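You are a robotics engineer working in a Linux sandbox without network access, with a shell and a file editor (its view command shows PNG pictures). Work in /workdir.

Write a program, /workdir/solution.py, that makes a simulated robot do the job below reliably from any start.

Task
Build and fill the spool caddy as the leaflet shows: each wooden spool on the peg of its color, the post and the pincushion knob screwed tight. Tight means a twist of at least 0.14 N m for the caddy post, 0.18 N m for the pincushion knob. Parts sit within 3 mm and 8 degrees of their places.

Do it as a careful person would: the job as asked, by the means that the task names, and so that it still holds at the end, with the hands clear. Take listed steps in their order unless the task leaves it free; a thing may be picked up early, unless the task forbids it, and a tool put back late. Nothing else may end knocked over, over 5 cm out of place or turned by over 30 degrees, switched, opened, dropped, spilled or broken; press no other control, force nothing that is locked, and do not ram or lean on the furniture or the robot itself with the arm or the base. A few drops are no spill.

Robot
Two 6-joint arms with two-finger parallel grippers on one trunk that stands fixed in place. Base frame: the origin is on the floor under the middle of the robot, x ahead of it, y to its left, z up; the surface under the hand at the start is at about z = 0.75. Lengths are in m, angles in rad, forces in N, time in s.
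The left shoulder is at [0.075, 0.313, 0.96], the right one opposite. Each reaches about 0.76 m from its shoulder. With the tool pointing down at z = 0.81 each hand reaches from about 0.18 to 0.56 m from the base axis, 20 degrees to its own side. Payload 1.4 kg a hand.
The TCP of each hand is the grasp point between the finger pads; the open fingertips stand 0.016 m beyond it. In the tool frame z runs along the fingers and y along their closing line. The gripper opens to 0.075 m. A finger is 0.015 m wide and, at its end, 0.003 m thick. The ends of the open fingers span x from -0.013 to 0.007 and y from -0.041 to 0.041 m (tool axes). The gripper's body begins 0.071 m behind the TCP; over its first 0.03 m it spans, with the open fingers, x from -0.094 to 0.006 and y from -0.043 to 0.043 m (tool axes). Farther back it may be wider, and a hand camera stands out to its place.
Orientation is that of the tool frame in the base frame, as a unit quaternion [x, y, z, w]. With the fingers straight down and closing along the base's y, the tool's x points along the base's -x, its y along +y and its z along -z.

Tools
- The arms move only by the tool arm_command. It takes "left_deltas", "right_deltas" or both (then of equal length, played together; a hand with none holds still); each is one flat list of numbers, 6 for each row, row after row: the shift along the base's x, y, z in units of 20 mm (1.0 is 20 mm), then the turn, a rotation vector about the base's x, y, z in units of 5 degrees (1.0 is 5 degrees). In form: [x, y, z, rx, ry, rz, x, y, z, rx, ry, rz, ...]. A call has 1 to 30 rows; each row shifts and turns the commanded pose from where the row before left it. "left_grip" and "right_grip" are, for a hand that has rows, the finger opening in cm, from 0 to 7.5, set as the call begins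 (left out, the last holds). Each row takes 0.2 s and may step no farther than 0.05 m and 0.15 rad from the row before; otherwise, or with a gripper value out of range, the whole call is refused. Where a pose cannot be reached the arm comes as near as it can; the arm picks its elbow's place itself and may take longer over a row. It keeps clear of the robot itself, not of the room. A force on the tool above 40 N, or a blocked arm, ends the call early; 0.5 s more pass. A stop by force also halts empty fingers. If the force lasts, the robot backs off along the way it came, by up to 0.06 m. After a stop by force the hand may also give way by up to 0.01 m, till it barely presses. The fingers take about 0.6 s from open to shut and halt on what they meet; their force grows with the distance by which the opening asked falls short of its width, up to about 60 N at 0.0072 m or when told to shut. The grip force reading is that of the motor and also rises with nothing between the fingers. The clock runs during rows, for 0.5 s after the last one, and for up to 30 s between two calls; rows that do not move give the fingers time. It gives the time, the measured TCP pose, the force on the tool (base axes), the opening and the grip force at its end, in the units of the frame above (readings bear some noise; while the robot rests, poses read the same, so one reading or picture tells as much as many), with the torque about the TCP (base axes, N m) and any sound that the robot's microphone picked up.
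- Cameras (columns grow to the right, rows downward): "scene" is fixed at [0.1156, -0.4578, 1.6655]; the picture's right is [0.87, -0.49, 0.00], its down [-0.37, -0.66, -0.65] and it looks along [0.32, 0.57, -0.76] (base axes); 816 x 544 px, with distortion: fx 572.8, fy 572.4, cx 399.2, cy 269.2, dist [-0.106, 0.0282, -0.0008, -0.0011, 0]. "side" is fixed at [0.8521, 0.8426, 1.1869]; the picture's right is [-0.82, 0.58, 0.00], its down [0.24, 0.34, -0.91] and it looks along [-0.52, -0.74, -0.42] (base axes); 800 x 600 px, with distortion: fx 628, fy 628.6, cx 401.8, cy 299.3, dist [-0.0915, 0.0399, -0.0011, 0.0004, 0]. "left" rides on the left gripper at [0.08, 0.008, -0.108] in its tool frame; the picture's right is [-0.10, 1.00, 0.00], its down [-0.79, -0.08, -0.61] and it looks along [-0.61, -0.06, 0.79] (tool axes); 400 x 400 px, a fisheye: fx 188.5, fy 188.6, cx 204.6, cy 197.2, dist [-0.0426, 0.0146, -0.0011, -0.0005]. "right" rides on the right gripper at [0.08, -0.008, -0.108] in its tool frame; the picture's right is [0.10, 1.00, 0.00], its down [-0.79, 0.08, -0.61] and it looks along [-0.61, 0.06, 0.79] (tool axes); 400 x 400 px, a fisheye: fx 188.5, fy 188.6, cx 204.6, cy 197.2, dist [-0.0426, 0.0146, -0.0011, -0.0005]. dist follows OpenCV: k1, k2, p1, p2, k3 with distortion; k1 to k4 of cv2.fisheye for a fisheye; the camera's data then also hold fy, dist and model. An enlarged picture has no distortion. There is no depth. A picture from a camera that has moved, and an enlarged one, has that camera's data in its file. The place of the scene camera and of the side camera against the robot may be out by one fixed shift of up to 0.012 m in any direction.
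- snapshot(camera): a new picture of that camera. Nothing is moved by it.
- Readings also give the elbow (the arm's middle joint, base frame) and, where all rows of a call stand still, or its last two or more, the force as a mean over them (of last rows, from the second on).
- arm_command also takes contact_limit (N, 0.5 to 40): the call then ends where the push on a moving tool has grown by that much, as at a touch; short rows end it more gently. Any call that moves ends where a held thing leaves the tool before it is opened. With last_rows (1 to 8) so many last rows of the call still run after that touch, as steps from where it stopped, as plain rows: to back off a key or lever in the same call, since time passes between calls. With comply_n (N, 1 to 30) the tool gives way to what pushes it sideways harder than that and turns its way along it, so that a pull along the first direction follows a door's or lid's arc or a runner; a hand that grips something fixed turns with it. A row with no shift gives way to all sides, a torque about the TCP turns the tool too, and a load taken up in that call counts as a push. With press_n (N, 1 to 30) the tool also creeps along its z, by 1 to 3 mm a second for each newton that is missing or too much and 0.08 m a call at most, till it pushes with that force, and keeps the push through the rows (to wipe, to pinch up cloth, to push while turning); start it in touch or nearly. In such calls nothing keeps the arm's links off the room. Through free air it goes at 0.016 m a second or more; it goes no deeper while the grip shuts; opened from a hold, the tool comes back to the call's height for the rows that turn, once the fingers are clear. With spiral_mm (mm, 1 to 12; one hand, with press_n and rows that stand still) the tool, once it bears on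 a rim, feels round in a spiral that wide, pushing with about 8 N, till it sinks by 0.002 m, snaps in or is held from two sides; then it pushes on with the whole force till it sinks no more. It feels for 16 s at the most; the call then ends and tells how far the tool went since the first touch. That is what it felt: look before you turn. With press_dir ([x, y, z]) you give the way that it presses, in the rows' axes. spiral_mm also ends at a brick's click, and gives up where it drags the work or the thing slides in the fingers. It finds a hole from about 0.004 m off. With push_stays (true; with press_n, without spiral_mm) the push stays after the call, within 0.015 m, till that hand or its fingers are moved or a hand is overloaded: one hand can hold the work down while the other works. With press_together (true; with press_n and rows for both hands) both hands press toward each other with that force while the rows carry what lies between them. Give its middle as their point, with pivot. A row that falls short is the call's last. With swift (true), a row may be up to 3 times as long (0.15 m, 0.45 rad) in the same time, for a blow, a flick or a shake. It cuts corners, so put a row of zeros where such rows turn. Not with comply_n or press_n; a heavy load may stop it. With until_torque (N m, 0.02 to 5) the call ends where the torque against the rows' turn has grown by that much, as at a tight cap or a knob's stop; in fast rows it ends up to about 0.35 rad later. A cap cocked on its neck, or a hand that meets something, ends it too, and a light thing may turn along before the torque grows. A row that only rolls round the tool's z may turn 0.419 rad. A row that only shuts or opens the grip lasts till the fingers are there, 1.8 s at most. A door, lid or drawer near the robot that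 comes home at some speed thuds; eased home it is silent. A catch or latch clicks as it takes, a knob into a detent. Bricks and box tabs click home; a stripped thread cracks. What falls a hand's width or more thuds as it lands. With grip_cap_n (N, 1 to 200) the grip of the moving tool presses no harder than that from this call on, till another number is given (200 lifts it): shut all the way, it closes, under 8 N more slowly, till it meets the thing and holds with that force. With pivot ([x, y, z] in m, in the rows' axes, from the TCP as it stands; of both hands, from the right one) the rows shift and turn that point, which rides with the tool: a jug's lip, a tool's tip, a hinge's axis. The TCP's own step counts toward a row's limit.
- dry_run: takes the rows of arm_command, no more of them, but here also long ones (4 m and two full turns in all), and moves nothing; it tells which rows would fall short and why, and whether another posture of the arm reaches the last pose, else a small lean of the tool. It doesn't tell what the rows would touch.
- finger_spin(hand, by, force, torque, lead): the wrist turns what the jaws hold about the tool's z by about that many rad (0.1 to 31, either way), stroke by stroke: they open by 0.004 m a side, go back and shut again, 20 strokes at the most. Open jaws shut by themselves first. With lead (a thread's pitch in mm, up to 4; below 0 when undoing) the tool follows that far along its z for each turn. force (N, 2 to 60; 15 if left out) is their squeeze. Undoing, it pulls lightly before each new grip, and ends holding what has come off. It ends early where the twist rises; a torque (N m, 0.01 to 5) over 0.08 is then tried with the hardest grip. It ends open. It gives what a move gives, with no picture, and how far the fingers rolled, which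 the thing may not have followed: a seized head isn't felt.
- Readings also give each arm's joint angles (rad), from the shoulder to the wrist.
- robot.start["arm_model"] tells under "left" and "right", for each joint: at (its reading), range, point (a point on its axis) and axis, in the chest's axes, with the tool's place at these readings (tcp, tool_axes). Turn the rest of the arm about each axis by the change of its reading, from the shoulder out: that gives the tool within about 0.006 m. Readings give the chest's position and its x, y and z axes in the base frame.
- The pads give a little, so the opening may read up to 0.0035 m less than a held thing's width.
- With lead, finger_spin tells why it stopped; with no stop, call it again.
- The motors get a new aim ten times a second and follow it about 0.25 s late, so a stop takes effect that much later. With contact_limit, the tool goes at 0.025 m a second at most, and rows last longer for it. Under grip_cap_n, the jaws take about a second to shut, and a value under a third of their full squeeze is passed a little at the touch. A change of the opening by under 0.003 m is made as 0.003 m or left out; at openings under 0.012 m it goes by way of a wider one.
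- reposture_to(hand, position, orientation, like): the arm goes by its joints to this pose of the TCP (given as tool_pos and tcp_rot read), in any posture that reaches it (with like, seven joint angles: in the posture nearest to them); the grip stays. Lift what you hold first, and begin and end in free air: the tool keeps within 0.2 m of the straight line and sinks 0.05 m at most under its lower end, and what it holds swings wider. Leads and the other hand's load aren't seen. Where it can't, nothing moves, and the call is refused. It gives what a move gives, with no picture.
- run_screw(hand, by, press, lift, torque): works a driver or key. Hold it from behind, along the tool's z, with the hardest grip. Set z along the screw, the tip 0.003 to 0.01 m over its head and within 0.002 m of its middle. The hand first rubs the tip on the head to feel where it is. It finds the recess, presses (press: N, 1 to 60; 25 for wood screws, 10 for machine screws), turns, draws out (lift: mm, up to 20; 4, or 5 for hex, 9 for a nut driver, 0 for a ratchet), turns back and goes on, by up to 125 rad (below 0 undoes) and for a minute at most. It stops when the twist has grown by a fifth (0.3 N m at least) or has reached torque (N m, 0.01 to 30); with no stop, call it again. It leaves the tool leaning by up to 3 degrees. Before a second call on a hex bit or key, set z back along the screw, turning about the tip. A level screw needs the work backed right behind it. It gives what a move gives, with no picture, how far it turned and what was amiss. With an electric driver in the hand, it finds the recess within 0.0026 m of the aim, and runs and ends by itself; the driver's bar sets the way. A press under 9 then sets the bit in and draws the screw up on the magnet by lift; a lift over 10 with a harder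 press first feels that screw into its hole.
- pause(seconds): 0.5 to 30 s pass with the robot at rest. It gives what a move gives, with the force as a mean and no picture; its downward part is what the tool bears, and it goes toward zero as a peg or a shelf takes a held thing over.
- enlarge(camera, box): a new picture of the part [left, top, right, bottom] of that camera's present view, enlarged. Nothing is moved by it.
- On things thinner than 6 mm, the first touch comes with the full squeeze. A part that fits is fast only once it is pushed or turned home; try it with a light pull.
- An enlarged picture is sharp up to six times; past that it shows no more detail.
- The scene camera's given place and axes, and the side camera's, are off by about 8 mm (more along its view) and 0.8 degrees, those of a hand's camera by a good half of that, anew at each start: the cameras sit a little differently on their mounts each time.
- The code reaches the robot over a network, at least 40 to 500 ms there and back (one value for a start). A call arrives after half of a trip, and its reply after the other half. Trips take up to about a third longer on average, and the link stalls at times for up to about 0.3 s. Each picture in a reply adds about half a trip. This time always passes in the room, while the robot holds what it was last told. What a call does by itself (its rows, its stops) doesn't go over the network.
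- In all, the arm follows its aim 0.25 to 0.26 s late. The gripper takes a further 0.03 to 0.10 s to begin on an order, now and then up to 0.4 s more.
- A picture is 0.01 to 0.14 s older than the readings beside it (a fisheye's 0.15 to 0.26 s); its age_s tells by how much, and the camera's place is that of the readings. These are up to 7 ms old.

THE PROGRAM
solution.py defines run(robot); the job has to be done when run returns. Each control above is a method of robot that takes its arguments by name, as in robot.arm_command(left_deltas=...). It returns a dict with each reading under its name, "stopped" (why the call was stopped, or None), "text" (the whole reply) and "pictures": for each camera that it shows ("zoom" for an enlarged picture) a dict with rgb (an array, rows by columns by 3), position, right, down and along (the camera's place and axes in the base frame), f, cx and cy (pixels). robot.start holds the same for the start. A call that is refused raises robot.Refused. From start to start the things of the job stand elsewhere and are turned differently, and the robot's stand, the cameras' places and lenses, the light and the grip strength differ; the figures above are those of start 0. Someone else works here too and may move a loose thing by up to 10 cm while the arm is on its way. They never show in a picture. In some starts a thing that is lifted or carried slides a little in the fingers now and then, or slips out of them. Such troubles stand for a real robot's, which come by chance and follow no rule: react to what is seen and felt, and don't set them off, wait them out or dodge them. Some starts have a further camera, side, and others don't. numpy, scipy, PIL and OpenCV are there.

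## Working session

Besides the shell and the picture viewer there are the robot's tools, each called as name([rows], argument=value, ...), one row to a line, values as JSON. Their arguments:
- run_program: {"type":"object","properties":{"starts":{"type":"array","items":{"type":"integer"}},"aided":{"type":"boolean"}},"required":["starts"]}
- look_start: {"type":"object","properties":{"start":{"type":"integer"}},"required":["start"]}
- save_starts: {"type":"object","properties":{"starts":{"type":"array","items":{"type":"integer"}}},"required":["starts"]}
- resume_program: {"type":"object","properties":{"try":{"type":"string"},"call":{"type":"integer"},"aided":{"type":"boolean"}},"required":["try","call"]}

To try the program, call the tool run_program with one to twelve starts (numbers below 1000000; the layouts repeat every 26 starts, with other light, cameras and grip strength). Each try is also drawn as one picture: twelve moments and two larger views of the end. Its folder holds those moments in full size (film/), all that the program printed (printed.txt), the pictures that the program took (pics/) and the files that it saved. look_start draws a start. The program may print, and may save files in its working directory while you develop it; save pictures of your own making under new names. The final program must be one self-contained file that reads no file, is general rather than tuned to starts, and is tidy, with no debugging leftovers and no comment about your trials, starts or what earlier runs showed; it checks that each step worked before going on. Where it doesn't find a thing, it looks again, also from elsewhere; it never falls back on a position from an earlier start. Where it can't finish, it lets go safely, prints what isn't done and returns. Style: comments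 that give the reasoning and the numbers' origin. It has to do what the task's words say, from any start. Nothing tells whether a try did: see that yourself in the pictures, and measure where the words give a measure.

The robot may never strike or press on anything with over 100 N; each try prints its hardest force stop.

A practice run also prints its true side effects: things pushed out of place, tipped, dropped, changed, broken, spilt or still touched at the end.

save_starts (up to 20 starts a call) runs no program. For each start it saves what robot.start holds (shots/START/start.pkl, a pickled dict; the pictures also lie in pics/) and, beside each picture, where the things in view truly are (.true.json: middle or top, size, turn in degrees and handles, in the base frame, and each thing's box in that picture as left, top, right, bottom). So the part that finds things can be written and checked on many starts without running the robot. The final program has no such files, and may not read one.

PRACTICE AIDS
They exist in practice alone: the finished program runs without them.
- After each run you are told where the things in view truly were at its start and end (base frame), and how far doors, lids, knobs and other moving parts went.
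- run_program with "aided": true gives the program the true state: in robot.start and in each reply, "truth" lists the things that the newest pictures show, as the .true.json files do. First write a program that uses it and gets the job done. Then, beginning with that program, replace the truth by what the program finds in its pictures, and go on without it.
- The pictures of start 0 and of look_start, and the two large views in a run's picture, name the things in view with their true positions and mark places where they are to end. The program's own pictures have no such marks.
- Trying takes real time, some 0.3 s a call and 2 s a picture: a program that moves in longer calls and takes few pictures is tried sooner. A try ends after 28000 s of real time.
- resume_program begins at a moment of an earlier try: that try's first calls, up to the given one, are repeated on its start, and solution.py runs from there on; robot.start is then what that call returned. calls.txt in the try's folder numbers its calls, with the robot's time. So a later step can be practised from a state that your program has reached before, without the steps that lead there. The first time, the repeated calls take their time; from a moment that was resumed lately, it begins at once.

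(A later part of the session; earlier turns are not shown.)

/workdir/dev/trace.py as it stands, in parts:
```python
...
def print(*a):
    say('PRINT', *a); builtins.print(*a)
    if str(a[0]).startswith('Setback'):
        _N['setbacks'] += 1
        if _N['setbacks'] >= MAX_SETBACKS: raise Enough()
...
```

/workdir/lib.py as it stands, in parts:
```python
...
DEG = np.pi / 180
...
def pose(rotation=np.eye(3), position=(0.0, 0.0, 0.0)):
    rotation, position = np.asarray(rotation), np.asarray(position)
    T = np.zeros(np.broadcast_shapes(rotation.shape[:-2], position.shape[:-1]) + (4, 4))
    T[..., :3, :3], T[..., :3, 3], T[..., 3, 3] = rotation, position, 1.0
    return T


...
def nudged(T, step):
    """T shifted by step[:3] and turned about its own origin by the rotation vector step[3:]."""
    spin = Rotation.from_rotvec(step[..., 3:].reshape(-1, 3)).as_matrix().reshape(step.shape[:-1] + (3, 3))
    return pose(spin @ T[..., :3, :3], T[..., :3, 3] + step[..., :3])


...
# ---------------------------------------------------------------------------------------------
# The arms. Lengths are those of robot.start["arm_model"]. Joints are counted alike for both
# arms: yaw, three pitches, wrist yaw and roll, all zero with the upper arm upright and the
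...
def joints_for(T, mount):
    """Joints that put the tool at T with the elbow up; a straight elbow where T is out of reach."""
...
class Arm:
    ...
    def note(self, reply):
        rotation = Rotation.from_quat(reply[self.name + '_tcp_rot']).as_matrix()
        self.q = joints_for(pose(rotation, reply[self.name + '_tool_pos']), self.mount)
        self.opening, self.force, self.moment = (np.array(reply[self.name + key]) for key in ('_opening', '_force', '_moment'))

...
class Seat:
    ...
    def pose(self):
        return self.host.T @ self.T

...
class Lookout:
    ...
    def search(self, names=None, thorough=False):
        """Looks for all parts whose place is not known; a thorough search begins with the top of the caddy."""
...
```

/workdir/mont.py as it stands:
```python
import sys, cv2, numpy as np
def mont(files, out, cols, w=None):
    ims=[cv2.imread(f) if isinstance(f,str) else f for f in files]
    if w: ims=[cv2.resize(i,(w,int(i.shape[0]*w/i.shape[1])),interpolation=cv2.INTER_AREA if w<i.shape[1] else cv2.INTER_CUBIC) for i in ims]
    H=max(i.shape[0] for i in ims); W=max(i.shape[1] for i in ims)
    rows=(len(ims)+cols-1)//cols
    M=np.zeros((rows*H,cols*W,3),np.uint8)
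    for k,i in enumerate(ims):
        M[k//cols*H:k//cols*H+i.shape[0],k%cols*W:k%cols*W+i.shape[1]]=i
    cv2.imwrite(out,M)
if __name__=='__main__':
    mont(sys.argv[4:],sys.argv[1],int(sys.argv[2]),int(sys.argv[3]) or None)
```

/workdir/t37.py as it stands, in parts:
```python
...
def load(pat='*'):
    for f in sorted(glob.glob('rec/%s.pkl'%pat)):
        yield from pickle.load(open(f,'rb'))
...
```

```bash
cd /workdir && cat > t47.py <<'E'
# texts of calls that fell short
import pickle,sys,re,numpy as np
from lib import *
np.set_printoptions(precision=2,suppress=True,linewidth=200)
def log(run):
    f=open('runs/%s/log.pkl'%run,'rb')
    while 1:
        try: yield pickle.load(f)
        except EOFError: return
if __name__=='__main__':
  for run in sys.argv[1:]:
    prev=None
    for n,(name,k,r) in enumerate(log(run)):
        if 'refused' in r: print(run,n,'REFUSED',r['refused'][:250]); continue
        if n and (r.get('stopped') or 'out of reach' in r.get('text','')):
            a='left' if 'left_deltas' in k else 'right'
            mm=re.search(r'[^\n]*out of reach[^\n]*',r['text'])
            print(run[9:],n,len(k.get(a+'_deltas',[]))//6,'rows',np.array(prev[a+'_tool_pos']),'->',np.array(r[a+'_tool_pos']),np.array(r[a+'_joint angles']),'\n    ',r.get('stopped') or mm.group(0)[:330])
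        if 'left_tool_pos' in r: prev=r
E
python3 t47.py 029_start0 029_start4 029_start8 029_start10 029_start15 029_start3 2>&1 | cut -c1-380 | head -70
```

```text
0 283 24 rows [0.46 0.12 0.85] -> [0.43 0.2  0.94] [ 0.08  0.73  0.    1.07  1.45  1.06 -0.25] 
     left hand out of reach, approached as far as the arm can: row 7 (row 7: joint 4 at its end (1 is at the shoulder); short by 0.012 m and 0.087 rad)
0 286 5 rows [0.44 0.2  0.94] -> [0.45 0.2  0.96] [ 0.08  0.73  0.    0.99  1.45  1.06 -0.25] 
     left hand out of reach, approached as far as the arm can: row 3 (row 3: joint 4 at its end (1 is at the shoulder); short by 0.013 m and 0.0 rad)
0 289 5 rows [0.46 0.2  0.96] -> [0.48 0.19 0.98] [ 0.08  0.73  0.    0.88  1.44  1.06 -0.24] 
     left hand out of reach, approached as far as the arm can: row 3 (row 3: joint 4 at its end (1 is at the shoulder); short by 0.014 m and 0.0 rad)
0 292 5 rows [0.48 0.19 0.99] -> [0.5  0.19 1.  ] [ 0.08  0.76  0.    0.74  1.42  1.06 -0.24] 
     left hand out of reach, approached as far as the arm can: row 2 (row 2: joint 4 at its end (1 is at the shoulder); short by 0.005 m and 0.0 rad)
0 295 5 rows [0.52 0.19 1.01] -> [0.55 0.19 1.03] [ 0.07  0.82  0.    0.52  1.35  1.06 -0.24] 
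     left hand out of reach, approached as far as the arm can: row 2 (row 2: joint 4 at its end (1 is at the shoulder); short by 0.006 m and 0.0 rad)
0 298 5 rows [0.56 0.19 1.04] -> [0.57 0.19 1.05] [ 0.07  0.84  0.    0.45  1.29  1.06 -0.23] 
     stopped in row 5 (left hand): the force on the tool passed its limit at 40 N (the readings are from after the stop); the commanded pose is now the measured one
0 301 5 rows [0.57 0.19 1.05] -> [0.57 0.19 1.02] [ 0.07  0.9   0.    0.44  1.3   1.06 -0.23] 
     stopped in row 4 (left hand): the force on the tool passed its limit at 40 N (the readings are from after the stop); the commanded pose is now the measured one
0 304 5 rows [0.58 0.19 1.02] -> [0.58 0.19 0.99] [ 0.07  0.95  0.    0.45  1.29  1.05 -0.22] 
     stopped in row 3 (left hand): the force on the tool passed its limit at 40 N (the readings are from after the stop); the commanded pose is now the measured one
0 307 5 rows [0.57 0.19 1.  ] -> [0.58 0.19 1.01] [ 0.07  0.94  0.    0.43  1.29  1.05 -0.22] 
     stopped in row 5 (left hand): the force on the tool passed its limit at 40 N (the readings are from after the stop); the commanded pose is now the measured one
4 110 18 rows [0.51 0.02 0.85] -> [0.44 0.01 0.94] [ 0.92  0.54  0.    2.38 -1.48  2.49  0.3 ] 
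     left hand out of reach, approached as far as the arm can: row 8 (row 8: joint 4 at its end (1 is at the shoulder); short by 0.004 m and 0.052 rad)
4 256 26 rows [ 0.5  -0.    0.94] -> [0.46 0.01 0.94] [ 0.3   1.14  0.    0.68  1.54  0.09 -1.2 ] 
     left hand out of reach, approached as far as the arm can: row 25 (row 25: joint 4 at its end (1 is at the shoulder); short by 0.005 m and 0.035 rad)
8 256 25 rows [0.46 0.1  0.91] -> [0.54 0.07 0.83] [0.69 1.35 0.   0.45 1.53 2.66 2.04] 
     left hand out of reach, approached as far as the arm can: row 22 (row 22: joint 4, 6 at its end (1 is at the shoulder); short by 0.003 m and 0.052 rad)
8 335 14 rows [0.47 0.13 0.85] -> [0.48 0.11 0.96] [ 0.79  0.55  0.    2.17 -1.18  3.08  0.82] 
     left hand out of reach, approached as far as the arm can: row 11 (row 11: joint 4, 5 at its end (1 is at the shoulder); short by 0.007 m and 0.087 rad)
8 763 3 rows [0.55 0.1  0.87] -> [0.55 0.1  0.87] [ 0.57  1.03  0.    0.93  0.39  1.03 -0.41] 
     right hand out of reach, approached as far as the arm can: row 1 (row 1: the arm can't take that pose from this posture; short by 0.0 m and 0.052 rad)
10 337 11 rows [0.31 0.15 0.83] -> [0.31 0.15 0.82] [ 0.59 -0.01  0.    2.61 -0.03  1.78  0.37] 
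     left hand out of reach, approached as far as the arm can: row 2 (row 2: the arm would meet the robot's body; short by 0.009 m and 0.0 rad)
10 552 23 rows [ 0.75 -0.17  0.84] -> [ 0.27 -0.4   1.03] [-0.59 -0.26  0.    1.86  1.33  1.15 -0.99] 
     stopped in row 23 (right hand): the arm was blocked; the commanded pose is now the measured one
15 350 25 rows [0.47 0.08 0.92] -> [0.48 0.08 0.95] [0.82 0.93 0.   0.97 1.49 2.94 1.62] 
     left hand out of reach, approached as far as the arm can: row 25 (row 25: joint 4 at its end (1 is at the shoulder); short by 0.005 m and 0.035 rad)
3 763 25 rows [0.53 0.04 0.99] -> [0.52 0.03 0.96] [ 0.52  1.02  0.    0.44  1.19  1.11 -0.6 ] 
     stopped in row 3 (right hand): the force on the tool passed its limit at 40 N (the readings are from after the stop); the commanded pose is now the measured one
3 766 23 rows [0.5  0.02 0.97] -> [0.5  0.01 0.96] [ 0.53  1.    0.    0.45  1.3   1.11 -0.6 ] 
     stopped in row 2 (right hand): the force on the tool passed its limit at 40 N (the readings are from after the stop); the commanded pose is now the measured one
```

```bash
cd /workdir && cat > t48.py <<'E'
from t47 import *
import sys
run,N=sys.argv[1],int(sys.argv[2])
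prev=None
for n,(name,k,r) in enumerate(log(run)):
    if n==0:
        print({a:[(round(j['at'],2),np.round(j['range'],2).tolist()) for j in r['arm_model'][a]['joints']] if 'joints' in r['arm_model'][a] else r['arm_model'][a].keys() for a in ['left']})
    if n==N:
        a='left' if 'left_deltas' in k else 'right'; m=np.array([0.06,0.3*(1 if a=='left' else -1),0.96])
        T=pose(Rotation.from_quat(prev[a+'_tcp_rot']).as_matrix(),prev[a+'_tool_pos'])
        print('start',joints_for(T,m),np.array(prev[a+'_joint angles']))
        for i,row in enumerate(np.array(k[a+'_deltas']).reshape(-1,6)):
            T=nudged(T,row*np.repeat([0.02,5*DEG],3)); print(i+1,T[:3,3],joints_for(T,m))
        T=pose(Rotation.from_quat(r[a+'_tcp_rot']).as_matrix(),r[a+'_tool_pos'])
        print('end',joints_for(T,m),np.array(r[a+'_joint angles']))
        print(r['text'][:900]); break
    if 'left_tool_pos' in r: prev=r
E
python3 t48.py 029_start0 283; python3 t48.py 029_start4 110 | tail -28 | cut -c1-200
```

```text
{'left': dict_keys(['at', 'range', 'point', 'axis', 'slides', 'tcp', 'tool_axes'])}
start [-0.41  0.33  0.54 -0.04 -0.05  0.03] [ 0.41  0.33  0.    2.11 -0.04  1.52 -0.04]
1 [0.45 0.13 0.87] [-0.35  0.33  0.42  0.21 -0.16  0.04]
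2 [0.45 0.14 0.88] [-0.29  0.36  0.28  0.45 -0.26  0.05]
3 [0.44 0.16 0.9 ] [-0.23  0.41  0.12  0.69 -0.34  0.08]
4 [0.44 0.17 0.91] [-0.18  0.49 -0.05  0.93 -0.41  0.13]
5 [0.43 0.18 0.92] [-0.13  0.59 -0.23  1.18 -0.47  0.18]
6 [0.42 0.19 0.94] [-0.09  0.7  -0.44  1.43 -0.51  0.24]
7 [0.42 0.21 0.95] [-0.05  0.84 -0.66  1.69 -0.54  0.3 ]
8 [0.41 0.22 0.97] [-0.02  1.01 -0.95  1.98 -0.56  0.36]
9 [0.41 0.23 0.98] [ 0.02  1.23 -1.33  2.32 -0.57  0.42]
10 [0.4  0.24 0.99] [ 0.05  1.27 -1.33  2.45 -0.56  0.47]
11 [0.39 0.26 1.01] [ 0.07  1.31 -1.33  2.58 -0.55  0.51]
12 [0.39 0.27 1.02] [ 0.1   1.35 -1.33  2.7  -0.53  0.55]
13 [0.38 0.28 1.03] [ 0.13  1.39 -1.33  2.82 -0.5   0.58]
14 [0.38 0.29 1.05] [ 0.15  1.42 -1.33  2.94 -0.47  0.59]
15 [0.37 0.31 1.06] [ 0.18  1.46 -1.33  3.05 -0.44  0.6 ]
16 [0.36 0.32 1.08] [ 0.2   1.33 -0.99  2.99 -0.41  0.6 ]
17 [0.36 0.33 1.09] [ 0.23  1.23 -0.71  2.95 -0.37  0.59]
18 [0.35 0.34 1.1 ] [ 0.26  1.15 -0.48  2.94 -0.34  0.57]
19 [0.35 0.36 1.12] [ 0.3   1.08 -0.28  2.94 -0.31  0.54]
20 [0.34 0.37 1.13] [ 0.34  1.01 -0.09  2.96 -0.29  0.5 ]
21 [0.33 0.38 1.15] [ 0.38  0.93  0.09  2.98 -0.27  0.44]
22 [0.33 0.38 1.15] [ 0.38  0.94  0.09  2.98 -0.27  0.44]
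23 [0.33 0.38 1.15] [ 0.38  0.94  0.09  2.98 -0.27  0.44]
24 [0.33 0.38 1.15] [ 0.37  0.92  0.09  2.98 -0.28  0.43]
end [-0.08  0.73 -0.5   1.45 -0.51  0.25] [ 0.08  0.73  0.    1.07  1.45  1.06 -0.25]
clock: 405.1
left_tool_pos: [0.4346, 0.199, 0.9391]
left_tcp_rot: [0.143, 0.956, -0.255, -0.033]
left_force: [-12.9, -0.6, -4.9]
left_moment: [0.06, -0.46, 0.07]
left_opening: 0.0281
left_finger_force: 49.4
left_joint angles: [0.079, 0.733, 0.0, 1.073, 1.449, 1.063, -0.248]
left_elbow: [0.2562, 0.285, 1.1559]
left hand out of reach, approached as far as the arm can: row 7 (row 7: joint 4 at its end (1 is at the shoulder); short by 0.012 m and 0.087 rad)
right_tool_pos: [0.2718, -0.4016, 1.0403]
right_tcp_rot: [-0.217, 0.945, 0.057, 0.238]
right_force: [0.7, 0.8, 0.1]
right_moment: [-0.03, 0.07, -0.05]
right_opening: 0.0751
right_finger_force: 0.1
right_joint angles: [-0.599, -0.267, 0.0, 1.82, 1.332, 1.145, -0.995]
right_elbow: [0.0187, -0.2719, 1.2151]
left joints allow a turn about the tool's z of: [1.745, -2.443]
chest position: [0.0, 0.0002, 0.96]
chest axes: [[1.0, 0.0, 0.0], [0.0, 
13 [0.39 0.02 1.02] [-1.11  1.05 -0.06 -3.08  1.14  1.16]
14 [0.38 0.02 1.03] [-1.13  1.09 -0.25  3.12  1.05  1.3 ]
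15 [0.37 0.02 1.05] [-1.14  1.14 -0.43  3.09  0.95  1.37]
16 [0.37 0.02 1.05] [-1.14  1.14 -0.43  3.09  0.95  1.37]
17 [0.37 0.02 1.05] [-1.14  1.14 -0.43  3.09  0.95  1.37]
18 [0.37 0.02 1.04] [-1.13  1.14 -0.43  3.09  0.96  1.38]
end [-0.92  0.54  0.81 -1.47  0.92 -0.3 ] [ 0.92  0.54  0.    2.38 -1.48  2.49  0.3 ]
clock: 153.1
left_tool_pos: [0.4363, 0.0132, 0.9404]
left_tcp_rot: [-0.138, 0.667, -0.142, 0.719]
left_force: [0.0, 0.8, 2.5]
left_moment: [0.02, 0.08, -0.09]
left_opening: 0.0252
left_finger_force: 51.0
left_joint angles: [0.918, 0.543, 0.0, 2.381, -1.475, 2.494, 0.302]
left_elbow: [0.1551, 0.176, 1.186]
left hand out of reach, approached as far as the arm can: row 8 (row 8: joint 4 at its end (1 is at the shoulder); short by 0.004 m and 0.052 rad)
right_tool_pos: [0.2754, -0.4054, 1.0404]
right_tcp_rot: [-0.217, 0.945, 0.051, 0.241]
right_force: [1.4, -1.3, 1.4]
right_moment: [-0.01, 0.12, -0.05]
right_opening: 0.0751
right_finger_force: 0.0
right_joint angles: [-0.6, -0.26, 0.0, 1.815, 1.316, 1.147, -0.993]
right_elbow: [0.0209, -0.2731, 1.215]
left joints allow a turn about the tool's z of: [2.094, -0.175]
chest position: [-0.0001, 0.0001, 0.96]
chest axes: [[1.0, 0.0, 0.0], [0.0, 1.
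```

```bash
cd /workdir && cat dev/trace.py; grep -n -i "setback\|not done\|built" runs/029_start10/printed.txt | head -30; ./sy 029 10 500 620 170 | head -60
```

```text
MAX_SETBACKS, RESUME, ONLY_SURVEY, MAX_CLOCK = 12, None, False, 3000
_U6 = np.repeat([1000, 1 / DEG], 3)
_N = {'setbacks': 0}
class Enough(BaseException): pass
def print(*a):
    say('PRINT', *a); builtins.print(*a)
    if str(a[0]).startswith('Setback'):
        _N['setbacks'] += 1
        if _N['setbacks'] >= MAX_SETBACKS: raise Enough()
def check_clock():
    if _OUT and _OUT[1].clock > MAX_CLOCK: raise Enough()
def after(cls, name):
    def deco(f):
        old = getattr(cls, name) if cls else globals()[name]
        def new(*a, **k):
            t = time.process_time(); r = old(*a, **k); _N['cpu'] = time.process_time() - t; f(r, *a, **k); check_clock(); return r
        setattr(cls, name, new) if cls else globals().__setitem__(name, new)
    return deco
def short(part): return part.kind.name.replace(' spool', '').split()[-1]
def where(part): return 'none' if part.T is None else '%s t%.0f' % ((part.middle * 1000).round().astype(int), tilt_of(part.T) / DEG)
def vs_truth(look, part):
    truth = look.rig.robot.truth
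    if 'caddy base' not in truth or part.T is None: return ''
    word = {'upper tier': 'tier', 'caddy post': 'post'}.get(part.kind.name, part.kind.name.split()[0])
    cands = [t for t in truth.values() if word in t['name'].split()]
    if not cands: return '?'
    b = truth['caddy base']; B = shift(*b['centre'][:2], TABLE) @ turn(2, b['yaw'] * DEG)
    p = carry(shift(*(B - look.world.base.T)[:3, 3]), part.middle[None])[0]
    t = min(cands, key=lambda t: length(p - t['centre']))
    return 'err %s t%d' % (((p - t['centre']) * 1000).round().astype(int), t['tilt'])
@after(Lookout, 'overview')
def _(r, s):
    w = s.world; rel = inverse(w.base.T) @ w.leaflet
    say('overview base', w.base.T[:2, 3] * 1000, yaw_of(w.base.T) / DEG, 'true', [s.rig.robot.truth.get('caddy base', {}).get(k) for k in ('centre', 'yaw')], 'leaflet', w.leaflet[:2, 3] * 1000, yaw_of(w.leaflet) / DEG,
        'boards', [(b[:2, 3] * 1000).round().tolist() + [round(yaw_of(b) / DEG), h] for b, h in w.boards], 'true', [(t['centre'][:2], t['yaw']) for t in s.rig.robot.truth.values() if 'board' in t['name']])
@after(None, 'calibrate')
def _(r, arms, sightings, base):
    for arm, own in zip(arms, sightings):
        e = np.array([between(arm.true(q) @ arm.camera @ seen, r) * _U6 for q, seen, w in own])
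        say('calib', arm.name, len(own), 'rms', np.sqrt((e ** 2).mean(0)), 'offset', arm.offset * 1000)
@after(Lookout, 'search')
def _(r, s, names=None, thorough=False):
    say('search', names, thorough, 'cpu', _N['cpu'], '; '.join('%s %s' % (short(p), vs_truth(s, p) or where(p)) for p in s.world.parts if not p.seat))
@after(Lookout, 'confirm')
def _(r, s, part, names):
    if not r: say('  GONE', short(part), where(part))
@after(Planner, 'next_step')
def _(r, s, part, limit):
    if not r: return say('plan', short(part), where(part), 'NONE')
    t = r.grasp.tool
    say('plan', short(part), where(part), r.grasp.arm.name, 'cost', float(r.cost), 'spin %.0f' % (r.spin / DEG) if r.spin else 'seat' if r.seat else 'stage %s t%.0f' % (r.goal[:2, 3], tilt_of(r.goal) / DEG),
        'pitch %.0f open %.0f' % (np.arctan2(-t[2, 0], -t[2, 2]) / DEG, r.grasp.opening * 1000), 'q', r.grasp.arm.solve(t), 'cpu', _N['cpu'])
@after(Planner, 'adjusted')
def _(r, s, part, grasp, before):
    say('  hover', 'gone' if part.T is None else (part.middle - part.kind.shape.middle(before)) * 1000, where(part), 'ok' if r else 'REPLAN')
@after(Job, 'descend')
def _(r, s, arm, tool): say('  down err', between(tool, arm.tool)[:3] * 1000, 'F', arm.force)
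@after(Lookout, 'in_hand')
def _(r, s, arm, part, held): say('  held', (r - held)[:3, 3] * 1000, 'swing %.1f' % (length((r - held)[:3, 2]) / DEG), 'open %.1f/%.1f' % (arm.opening * 1000, arm.grip * 1000), 'sup', _N.get('sup'))
@after(None, 'refit_held')
def _(r, *a): _N['sup'] = r and float(r.support)
@after(None, 'register')
def _(r, *a): _N['reg'] = _N.get('reg', '') + ('+' if r is not None else '-')
@after(Lookout, 'gauge')
def _(r, s, arm, part, seat, held=None):
    reg = _N.pop('reg', '')
    if r[0] is None: return say('  gauge NONE', reg)
    m = -misplacement(part, r[0], seat.pose) * _U6; R = turn(2, -heading_of(-arm.tool[:3, 0] + arm.tool[:3, 2]))[:3, :3]
    say('  gauge' if held is not None else '  inspect', R @ m[:3], 'lean', R @ m[3:], reg, 'sup', _N['sup'] if held is not None else '', 'dheld', (r[1] - held)[:3, 3] * 1000 if held is not None else '')
@after(Rig, 'jog')
def _(r, s, arm, change, rows=1):
    _N.setdefault('jogs', []).append((''.join(str(j + 1) for j in np.nonzero(change)[0]), arm.tool.copy()))
@after(Rig, 'wiggle')
def _(r, s, arm, point, force):
    _N['jogs'][-1] = ('W', arm.tool.copy())
@after(Job, 'let_go')
def _(r, s, grasp):
    if [j for j in _N.pop('jogs', []) if j[0] == 'W']: say('  wiggled down')
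@after(Job, 'enter')
def _(r, s, grasp, top): say('  enter', 'OK' if r else 'BLOCKED', _jogs(grasp, top))
def _jogs(grasp, top):
    sl = grasp.arm.slant(grasp.foot); out = []
    for name, tool in _N.pop('jogs', []):
        off = (tool @ grasp.held - top)[:3, 3]; out.append('%s:%.1f@%.0f' % (name, length((off - off[2] * sl)[:2]) * 1000, off[2] * 1000))
    return ' '.join(out)
@after(Job, 'aim')
def _(r, s, grasp, top): say('  aim', _jogs(grasp, top))
@after(Job, 'stroke')
def _(r, s, grasp, angle, press=0.0):
    tr = s.rig.robot.truth
    say('  stroke %.0f' % (angle / DEG), press, 'caddy %.1f' % (r / DEG), 'off', (s.world.base.T - grasp.tool @ PAD)[:2, 3] * 1000, 'drift', (s.world.base.T[:2, 3] - s.anchor[:2]) * 1000, [tr[k]['yaw'] for k in ('caddy base', 'caddy post', 'upper caddy tier', 'pincushion knob') if k in tr])
@after(Job, 'persist')
def _(r, s, task, *a, **k):
    if r and a and isinstance(a[0], Thing): save_state(s.rig.robot, str(s.world.parts.index(a[0])), s)
    if r and task.__name__ == 'new' or task.__name__ == 'survey':
        save_state(s.rig.robot, 'survey', s)
        if ONLY_SURVEY: raise Enough()
@logged
def run(robot):
    try:
        if robot.start['clock'] > 1:
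            job = load_state(robot, RESUME); Lookout.survey = lambda s: None
        else: job = Job(robot)
        _N['job'] = job
        job.run()
    except Enough: say('ENOUGH')
1:Setback: the left arm was stopped: it cannot go on that way.
2:Setback: no hand can get at the pincushion knob.
3:Setback: no hand can get at the pincushion knob.
4:Setback: no hand can get at the pincushion knob.
5:Setback: no hand can get at the pincushion knob.
6:Setback: no hand can get at the pincushion knob.
7:Setback: the right arm was stopped: stopped in row 23 (right hand): the arm was blocked; the commanded pose is now the measured one.
8:Setback: no hand can get at the pincushion knob.
9:Setback: no hand can get at the pincushion knob.
[501 759] gauge [-1.61 1.63 41.38] lean [-0.23 0.15 0.18] ++++ sup 0.90
[504 766] aim 236:1.0@2 3:0.7@3 3:0.1@3
[508 766] gauge [0.01 -0.29 32.66] lean [-1.49 1.03 1.48] ++++ sup 0.91
[513 770] gauge [1.43 0.47 35.95] lean [-0.21 0.18 0.16] ++++ sup 0.88
[514 773] aim 26:0.1@2
[515 775] enter OK 2:0.1@-5
[522 780] inspect [-0.37 0.5 0.48] lean [-0.02 0.02 0.01] ++++ sup
[522 780] plan knob [757 -162 772] t0 NONE
[522 780] PRINT Setback: no hand can get at the pincushion knob.
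[530 788] plan knob [757 -162 772] t0 NONE
[530 788] plan knob [757 -162 772] t0 NONE
[530 788] PRINT Setback: no hand can get at the pincushion knob.
[536 788] plan knob [757 -162 772] t0 NONE
[536 788] plan knob [757 -162 772] t0 NONE
[536 788] PRINT Setback: no hand can get at the pincushion knob.
[542 788] plan knob [757 -162 772] t0 NONE
[542 788] plan knob [757 -162 772] t0 NONE
[542 788] PRINT Setback: no hand can get at the pincushion knob.
[548 788] plan knob [757 -162 772] t0 right cost 8.36 stage [0.4 0.08] t0 pitch 60 open 60 q [0.2 1.45 -0.99 0.15 -0.05 -0.05]
[551 837] hover [10.18 1.82 0.] [767 -161 772] t0 REPLAN
[551 837] plan knob [767 -161 772] t0 NONE
[551 837] plan knob [767 -161 772] t0 NONE
[551 837] PRINT Setback: no hand can get at the pincushion knob.
[554 846] PRINT Setback: the right arm was stopped: stopped in row 23 (right hand): the arm was blocked; the commanded pose is now the measured one.
[561 848] plan knob [757 -162 772] t0 right cost 7.27 stage [0.4 0.16] t0 pitch 60 open 60 q [0.2 1.44 -0.98 0.16 -0.05 -0.05]
[564 873] hover [10.35 1.69 0.] [767 -161 772] t0 REPLAN
[564 873] plan knob [767 -161 772] t0 NONE
[564 873] plan knob [767 -161 772] t0 NONE
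[564 873] PRINT Setback: no hand can get at the pincushion knob.
[572 881] plan knob [757 -162 772] t0 right cost 7.69 stage [0.4 0.12] t0 pitch 60 open 60 q [0.2 1.44 -0.98 0.15 -0.05 -0.05]
[575 908] hover [8.2 1.24 -5.85] [765 -161 766] t0 REPLAN
[575 908] plan knob [765 -161 766] t0 NONE
[575 908] plan knob [765 -161 766] t0 NONE
[575 908] PRINT Setback: no hand can get at the pincushion knob.
[575 908] ENOUGH
[575 908] real time 1821.87
```

```bash
cd /workdir && ls runs/029_start10 runs/029_start10/film | head -60; grep -h "search\|overview\|calib" runs/029_start10/say.txt | cut -c1-600 | head -12; cat lay.py | head -40; cat pics.py; cat rp.py
```

```text
runs/029_start10:
calls.txt
film
film.png
log.pkl
pics
printed.txt
say.txt
solution.py
state_0.pkl
state_1.pkl
state_2.pkl
state_3.pkl
state_4.pkl
state_5.pkl
state_6.pkl
state_7.pkl
state_8.pkl
state_survey.pkl

runs/029_start10/film:
00_0s.png
01_40s.png
02_70s.png
03_114s.png
04_142s.png
05_208s.png
06_264s.png
07_376s.png
08_469s.png
09_654s.png
10_773s.png
11_908s.png
[15 8] overview base [527.59 112.18] -97.43 true [[0.544, 0.101, 0.775], -98.0] leaflet [654.37 113.38] -0.18 boards [[512.0, 327.0, 0, 0.095], [525.0, -134.0, 0, 0.105], [994.0, 573.0, 79, 0.095], [981.0, 367.0, 89, 0.095]] true [([0.53, 0.315], -90.0)]
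[61 100] calib left 9 rms [0.3  0.3  0.5  0.05 0.08 0.05] offset [ 8.13  2.99 -7.12  0.44  7.31 27.27]
[61 100] calib right 5 rms [0.09 0.42 0.68 0.03 0.08 0.03] offset [  3.01   1.03 -28.5  -75.25  23.5   58.4 ]
[69 100] overview base [553.31 108.87] -97.30 true [[0.544, 0.101, 0.775], -98.0] leaflet [680.   110.37] -0.10 boards [[537.0, 323.0, 1, 0.095], [551.0, -137.0, 0, 0.105], [1021.0, 569.0, 81, 0.095]] true [([0.53, 0.315], -90.0), ([0.54, -0.145], -90.0)]
[122 100] search None False cpu 25.18 post err [ 0 -2  0] t91; green err [-2  0  0] t0; yellow err [-1  1  0] t0; orange err [-2 -2  0] t0; red err [ 0 -1  0] t0; white err [ 0 -1  0] t0; purple err [-2  0  0] t0; blue err [-2  1  0] t0; tier err [2 0 0] t0; knob err [3 2 0] t0; bobbin err [ 2 -1  0] t0; bobbin err [ 2 -1  0] t0; bobbin err [2 0 0] t0; thimble err [ 4  0 -1] t0
import json,glob,numpy as np
def things(n):
    out={}
    for f in sorted(glob.glob(f'shots/{n}/pics/*.true.json')):
        for t in json.load(open(f))['things']:
            out[(t['name'],tuple(t['centre']))]=t
    return list(out.values())
if __name__=='__main__':
    import cv2
    ims=[]
    for n in range(16):
        im=np.full((440,560,3),220,np.uint8)
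        P=lambda x,y:(int(280-y*430+30),int(430-x*470))
        for s in (1,-1):
            cv2.circle(im,P(0.06,0.3*s),4,(0,0,0),-1)
            for r in (0.3,0.6,0.7): cv2.ellipse(im,P(0.06,0.3*s),(int(r*430),int(r*470)),0,0,360,(180,180,180),1)
        col={'red':(0,0,255),'orange':(0,140,255),'yellow':(0,220,220),'green':(0,160,0),'blue':(255,0,0),'purple':(200,0,150),'white':(255,255,255),'pink-wound':(200,150,255),'brass':(0,120,150)}
        for t in sorted(things(n),key=lambda t:-t['size'][0]):
            x,y,z=t['centre']
            if 'board' in t['name']:
                a=np.radians(t['yaw']);R=np.array([[np.cos(a),-np.sin(a)],[np.sin(a),np.cos(a)]])
                c=[P(*(R@np.array(k)*0.095+[x,y])) for k in ((1,1),(1,-1),(-1,-1),(-1,1))]
                cv2.polylines(im,[np.array(c)],True,(80,130,160),1);continue
            c=col.get(t['name'].split()[0],(40,60,100)); r=int(t['size'][0]*225)
            cv2.circle(im,P(x,y),r,c,-1 if t['size'][0]<0.06 else 2)
            if t['tilt']>5: cv2.putText(im,str(t['tilt']),(P(x,y)[0]+7,P(x,y)[1]),0,0.35,(0,0,0))
            if t['name']=='caddy post': cv2.putText(im,'P',(P(x,y)[0]-4,P(x,y)[1]+4),0,0.4,(255,255,255))
        cv2.putText(im,str(n),(5,20),0,0.7,(0,0,0),2)
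        ims.append(im)
    from mont import mont
    mont(ims,'v/lay.png',4,480)
# montage of logged pictures: pics.py run call call ...
import sys,cv2,numpy as np
from replay import *
from mont import mont
import glob
L=load('runs/'+sys.argv[1]); ims=[]
for a in sys.argv[2:]:
    for n in (range(int(a.split('-')[0]),int(a.split('-')[1])+1) if '-' in a else [int(a)]):
        if n<len(L) and L[n][0]=='enlarge':
            im=np.ascontiguousarray(unpack(L[n][2])['pictures']['zoom']['rgb'][...,::-1]); cv2.putText(im,'%d %s'%(n,L[n][1]['camera']),(3,22),0,0.8,(0,255,255),2); ims.append(im)
mont(ims,'v/pics.png',min(len(ims),4),min(400,1400//min(len(ims),4)))
# offline replay of a run with its own solution.py (or the present one): from rp import *; S,R=start('018_start4')
import sys,glob,types,builtins,numpy as np,cv2
from replay import *
from mont import mont
def start(run,own=True,until=None):
    path='runs/'+run
    S=types.ModuleType('S'); sys.modules['S']=S
    exec(compile(open(path+'/solution.py' if own else 'solution.py').read(),'solution.py','exec'),S.__dict__)
    return S,Replay(path,until)
def go(S,R,quiet=True):
    if quiet: S.say=lambda *a:None
    try: S.run(R)
    except Ended as e: print(e)
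    return S._N.get('job')
```

```bash
cd /workdir && python3 -c "
from t47 import *
for n,(name,k,r) in enumerate(log('029_start10')):
    if n in (0,551):
        for t in r.get('truth',[]):
            print(n,t['name'],t['centre'],t.get('yaw'),t.get('tilt'))
" | head -40; python3 pics.py 029_start10 549-551 562-564
```

```text
0 caddy base [0.544, 0.101, 0.775] -98.0 0
0 green wooden spool [0.515, 0.408, 0.779] -172.0 0
0 white wooden spool [0.47, 0.315, 0.779] 180.0 0
0 red wooden spool [0.317, 0.155, 0.77] -33.0 0
0 purple wooden spool [0.446, 0.373, 0.779] -63.0 0
0 yellow wooden spool [0.53, 0.315, 0.779] 180.0 0
0 blue wooden spool [0.572, 0.45, 0.77] 71.0 0
0 orange wooden spool [0.298, 0.418, 0.77] 97.0 0
0 upper caddy tier [0.498, -0.105, 0.769] -90.0 0
0 pink-wound steel bobbin [0.465, -0.205, 0.765] 180.0 0
0 pink-wound steel bobbin [0.515, -0.205, 0.765] 180.0 0
0 pink-wound steel bobbin [0.323, 0.015, 0.756] 67.0 0
0 brass thimble [0.63, -0.332, 0.761] 3.0 0
0 caddy post [0.303, 0.216, 0.764] -43.0 91
0 pincushion knob [0.745, -0.172, 0.772] 64.0 0
0 spool board [0.53, 0.315, 0.754] -90.0 0
551 caddy base [0.535, 0.106, 0.775] 155.0 0
551 green wooden spool [0.484, 0.064, 0.79] 156.0 0
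551 white wooden spool [0.599, 0.122, 0.79] 116.0 0
551 red wooden spool [0.562, 0.165, 0.79] 12.0 0
551 purple wooden spool [0.587, 0.066, 0.79] -87.0 0
551 yellow wooden spool [0.47, 0.119, 0.79] 156.0 0
551 blue wooden spool [0.536, 0.04, 0.79] 47.0 0
551 orange wooden spool [0.505, 0.165, 0.79] 12.0 0
551 upper caddy tier [0.535, 0.106, 0.861] -115.0 0
551 pink-wound steel bobbin [0.465, -0.205, 0.765] 180.0 0
551 pink-wound steel bobbin [0.515, -0.205, 0.765] 180.0 0
551 pink-wound steel bobbin [0.323, 0.015, 0.756] 67.0 0
551 brass thimble [0.63, -0.332, 0.761] 3.0 0
551 caddy post [0.535, 0.106, 0.825] 91.0 0
551 pincushion knob [0.745, -0.172, 0.772] 64.0 0
551 bobbin board [0.54, -0.145, 0.758] -90.0 0
```

View /workdir/runs/029_start10/film/11_908s.png

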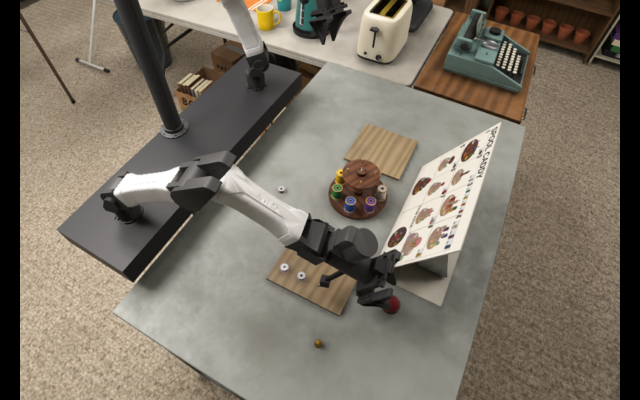

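```bash
cd /workdir && sed -n 95,207p src/20_shapes.py; cat dev/log.py | head -70
```

```text
            weights = np.r_[weights, np.minimum(1, self.widths[face] / spacing) * (np.abs(graze) < 1)]
        points, tangents, weights = points[weights > 0], tangents[weights > 0], weights[weights > 0]
        open_ = (1 - self.cast(eye, points - eye)[0]) * length(points - eye) < 0.6 * MM
        return points[open_], tangents[open_], weights[open_]


# The leaflet's view from above: red in front, then these against the clock.
PEG_COLOURS = ('red', 'orange', 'yellow', 'green', 'blue', 'purple', 'white')
PEGS = {colour: 66.0 * np.array([np.sin(2 * np.pi * i / 7), -np.cos(2 * np.pi * i / 7)])
        for i, colour in enumerate(PEG_COLOURS)}
PINS = [39.0 * np.array([np.cos(angle), np.sin(angle)]) for angle in np.array([45, 135, 225, -45]) * DEG]

BASE = Shape(
    (0, 0, [(0, -1), (83, -1, 'walnut'), (87.4, 3.4, 'walnut'), (87.75, 13.4, 'walnut'), (83.95, 20, 'walnut'),
            (0, 20, 'walnut')]),
    (0, 0, [(2.5, 20), (2.5, 32.8, 'steel'), (1.9, 33.8, 'steel'), (0, 33.8, 'steel')]),
    *[(*PEGS[colour], [(16.47, 20.1), (2.93, 20.1, colour), (2.93, 48.4, 'beech'), (2.45, 49.4, 'beech'),
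                       (0, 49.4, 'beech')]) for colour in PEG_COLOURS])
POST = Shape((0, 0, [(0, 14), (3.2, 14, 'hole'), (3.2, 0, 'hole'), (14.92, 0, 'walnut'), (14.92, 14.85, 'walnut'),
                     (9, 20.1, 'walnut'), (11.97, 26.7, 'walnut'), (11.97, 57.5, 'walnut'), (9.1, 65.65, 'walnut'),
                     (13.92, 73.6, 'walnut'), (13.92, 79.7, 'walnut'), (2.95, 79.7, 'walnut'), (2.95, 108.4, 'steel'),
                     (2.1, 109.6, 'steel'), (0, 109.6, 'steel')]))
TIER = Shape(
    (0, 0, [(3.27, 0), (52.9, 0, 'walnut'), (52.9, 6.4, 'walnut'), (52.5, 6.8, 'walnut'), (13.33, 6.8, 'walnut'),
            (13.33, 17.7, 'walnut'), (3.27, 17.7, 'walnut'), (3.27, 0, 'hole')]),
    *[(*pin, [(2.7, 6.8), (2.7, 19.2, 'beech'), (1.7, 20.8, 'beech'), (0, 20.8, 'beech')]) for pin in PINS])
KNOB = Shape((0, 0, [(0, 12), (3.2, 12, 'hole'), (3.2, 0, 'hole'), (15.8, 0, 'walnut'), (15.8, 13, 'walnut'),
                     (22.95, 17.7, 'walnut'), (22.95, 27.7, 'walnut'), (21.7, 31.7, 'cushion'), (19.75, 35.8, 'cushion'),
                     (14.4, 40.6, 'cushion'), (7.3, 43.8, 'cushion'), (0, 44.7, 'cushion')]))
THIMBLE = Shape((0, 0, [(0, 19), (6.3, 17, 'brass'), (8.4, 0, 'brass'), (9.55, 0, 'brass'), (9.55, 1.95, 'brass'),
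                        (8.88, 3.3, 'brass'), (7.14, 17.6, 'brass'), (5, 20.85, 'brass'), (0, 20.85, 'brass')]))
BOBBIN = Shape((0, 0, [(3.1, 0), (10.29, 0, 'steel'), (10.29, 1.05, 'steel'), (9.39, 1.05, 'steel'), (9.39, 10.5, 'pink'),
                       (10.29, 10.5, 'steel'), (10.29, 11.55, 'steel'), (3.1, 11.55, 'steel'), (3.1, 0, 'hole')]))

# What a held part is lined up with, once the post is in the base and the tier on the post.
BASE_WITH_POST = Shape(*BASE.bodies, *POST.moved(0, 0, 20))
TIER_WITH_STUD = Shape(*TIER.bodies, *POST.moved(0, 0, -79.7))


def spool_shape(colour):
    return Shape((0, 0, [(3.5, 0), (4.8, 0, 'beech'), (12.42, 0, colour), (14.5, 0, 'beech'), (14.86, 0.35, 'beech'),
                         (14.86, 2.3, 'beech'), (12.3, 5.1, 'beech'), (14.04, 5.1, colour), (14.04, 35.1, colour),
                         (12.3, 35.1, colour), (14.86, 37.9, 'beech'), (14.86, 39.85, 'beech'), (14.5, 40.2, 'beech'),
                         (12.42, 40.2, 'beech'), (4.8, 40.2, colour), (3.5, 40.2, 'beech'), (3.5, 0, 'hole')]))


@dataclass(eq=False)
class Kind:
    name: str
    shape: Shape
    colour: str                 # the finish by which it is spotted
    bulk: list                  # cylinders that hold it: (x, y, radius, from, to), in mm
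    grips: list = ()            # where the pads may take it: (height, width) in mm, and the planner's cost for that
    girth: float = 0.0          # what the open fingers have to pass, in mm
    either_end: bool = False    # it is the same upside down
    support: float = 0.5        # share of its edges that a true sighting shows at least


# Grip heights keep the fingertips, which reach 8 mm below the pads' middle, off what the part stands on;
# the high, costly ones are for a hand that has to lie flat. Walnut on walnut and steel on the grey
# table show few edges, hence the lower shares.
BASE_KIND = Kind('caddy base', BASE, 'walnut', [(0, 0, 88, 0, 19), (0, 0, 2.5, 20, 34)]
                 + [(*peg, 3, 20, 49.4) for peg in PEGS.values()])
POST_KIND = Kind('caddy post', POST, 'walnut', [(0, 0, 15, 0, 18), (0, 0, 12, 18, 70), (0, 0, 14, 70, 80), (0, 0, 3, 80, 110)],
                 [(48, 24, 0), (35, 24, 0.15), (76, 27.8, 0.3)], 30)
TIER_KIND = Kind('upper tier', TIER, 'walnut', [(0, 0, 53, 0, 5.8), (0, 0, 13.3, 6.8, 17.7)]
                 + [(*pin, 2.7, 6.8, 20.8) for pin in PINS], [(16.3, 26.7, 0)], 26.7, support=0.45)
KNOB_KIND = Kind('pincushion knob', KNOB, 'cushion', [(0, 0, 16, 0, 15), (0, 0, 23, 15, 33), (0, 0, 18, 33, 44)],
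                 [(24, 45.9, 0), (28, 45.9, 0.8)], 46, support=0.35)
BOBBIN_KIND = Kind('bobbin', BOBBIN, 'pink', [(0, 0, 10.3, 0, 11.6)], [(9.5, 20.6, 0), (12, 20.6, 0.8)], 20.6, True, 0.4)
THIMBLE_KIND = Kind('thimble', THIMBLE, 'brass', [(0, 0, 9.5, 0, 4), (0, 0, 8.5, 4, 20.9)],
                    [(12, 16.2, 0), (10, 16.8, 0.15), (16, 15.2, 0.8)], 19)
SPOOL_KINDS = {colour: Kind(f'{colour} spool', spool_shape(colour), colour, [(0, 0, 14.9, 0, 40.2)],
                            [(27, 29.2, 0), (20, 28.6, 0.15), (34, 29.7, 0.3)], 29.7, True) for colour in PEG_COLOURS}


class Outline:
    """Straight edges, as lines through lists of corners."""

    def __init__(self, *outlines):
        self.outlines = outlines

    def edges(self, eye, spacing):
        points, tangents = [], []
        for outline in self.outlines:
            for a, b in zip(outline, outline[1:]):
                count = int(np.clip(length(b - a) / spacing, 3, 14))
                points.append(a + np.linspace(0.15, 0.85, count)[:, None] * (b - a))
                tangents.append(np.tile(unit(b - a), (count, 1)))
        points = np.vstack(points)
        return points, np.vstack(tangents), np.ones(len(points))


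SQUARE = np.array([(1, 1, 0), (1, -1, 0), (-1, -1, 0), (-1, 1, 0), (1, 1, 0)])

# The two square boards that parts come on. The larger one has three short pins along one side.
BOARD_HALVES, BOARD_HEIGHT = (0.095, 0.105), 0.009
BOARD_PINS = shift(np.array([-0.071, -0.021, 0.029]), -0.059, BOARD_HEIGHT)

# The leaflet: an A3 sheet that leans back on a stand.
SHEET = shift(z=0.0045) @ turn(1, -60 * DEG) @ shift(x=0.15)      # its middle, from that of its foot
SHEET_HALF = np.array([0.15, 0.21, 0.0])
SHEET_CORNERS = SQUARE * SHEET_HALF
LEAFLET = Outline(carry(SHEET, SHEET_CORNERS))

# A finger's outline as the hand's own camera sees it, in the tool frame (mm, y from the pad):
# along the straight edge to the tip, and back along the flared edge.
FINGER = np.array([(6.7, 19.4, -40.9), (6.0, 7.82, -12.4), (5.9, 3.02, 14.1), (6.0, 2.04, 15.1),
                   (4.57, 0.25, 16.05), (-8.94, -0.07, 12.15), (-34.7, 0.8, -20.9)]) * MM


def both_fingers(points, opening):
    return [(points + [0, opening / 2, 0]) * [1, side, 1] for side in (-1, 1)]
import pickle, time, traceback, io, sys, builtins
np.set_printoptions(precision=2, suppress=True, linewidth=220)
class Logged:
    """Wraps the robot: records every call for offline replay."""
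    def __init__(s, robot):
        s.r = robot; s.start = robot.start; s.Refused = robot.Refused; s.f = open('log.pkl', 'wb'); s.n = 0; s.truth = {}
        s.clock = robot.start['clock']; s.put('start', {}, robot.start)
    def put(s, name, k, r):
        r = dict(r); r['pictures'] = {c: {**p, 'rgb': cv2.imencode('.png', p['rgb'])[1]} for c, p in r.get('pictures', {}).items()}
        pickle.dump((name, k, r), s.f); s.f.flush(); s.clock = r.get('clock', s.clock); s.n += 1
        for t in r.get('truth', []): s.truth[t['name'] + (str(t['centre']) if 'bobbin' in t['name'] else '')] = t
    def __getattr__(s, name):
        def f(**k):
            try: r = getattr(s.r, name)(**k)
            except s.Refused as e:
                pickle.dump((name, k, {'refused': str(e)}), s.f); s.f.flush(); raise
            s.put(name, k, r); return r
        return f
_OUT, _REPLAY = [], []
def say(*a):
    line = ' '.join(('%.2f' % x if isinstance(x, float) else str(x)) for x in a)
    if _OUT: _OUT[0].write('[%d %.0f] ' % (_OUT[1].n, _OUT[1].clock) + line + '\n'); _OUT[0].flush()
    else: builtins.print('[%d]' % _REPLAY[0].n if _REPLAY else '', line)
def logged(main):
    def run(robot):
        if type(robot).__name__ == 'Replay': _REPLAY[:] = [robot]; return main(robot)
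        r = Logged(robot); _OUT[:] = [open('say.txt', 'w'), r]; t = time.time()
        try: main(r)
        except Exception: say(traceback.format_exc()); print(traceback.format_exc()[-700:])
        say('real time', time.time() - t)
    return run
def draw(view, items, k=2):
    im = cv2.resize(view.rgb[..., ::-1], None, fx=k, fy=k, interpolation=cv2.INTER_CUBIC)
    for shape, T in items:
        for u in visible_edges(view, shape, T, [i for i in items if i[1] is not T and hasattr(i[0], 'cast')], 5)[1]:
            cv2.circle(im, tuple(np.round(((u + 0.5) * k - 0.5) * 16).astype(int).tolist()), 14, (255, 255, 0), -1, cv2.LINE_AA, 4)
    return im


_KINDS = {k.name: k for k in [BASE_KIND, POST_KIND, TIER_KIND, KNOB_KIND, BOBBIN_KIND, THIMBLE_KIND, *SPOOL_KINDS.values()]}
class _P(pickle.Pickler):
    def persistent_id(s, o):
        if o is s.robot: return 'robot'
        if isinstance(o, Kind): return 'k:' + o.name
        if isinstance(o, np.ndarray) and o.dtype == np.uint8 and o.ndim == 3: return 'z:%d,%d,%d' % o.shape
        if isinstance(o, (type, Shape, type(say))):
            for k, v in globals().items():
                if v is o and k[0] != '_': return 'g:' + k
class _U(pickle.Unpickler):
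    def persistent_load(s, k):
        return s.robot if k == 'robot' else _KINDS[k[2:]] if k[0] == 'k' else np.zeros(eval(k[2:]), np.uint8) if k[0] == 'z' else globals()[k[2:]]
def save_state(robot, name, state):
    if not _OUT: return
    with open('state_%s.pkl' % name, 'wb') as f:
        p = _P(f); p.robot = robot; p.dump(state)
    say('STATE', name, 'after call', robot.n - 1)
def load_state(robot, path):
    u = _U(open(path, 'rb')); u.robot = robot; return u.load()
```

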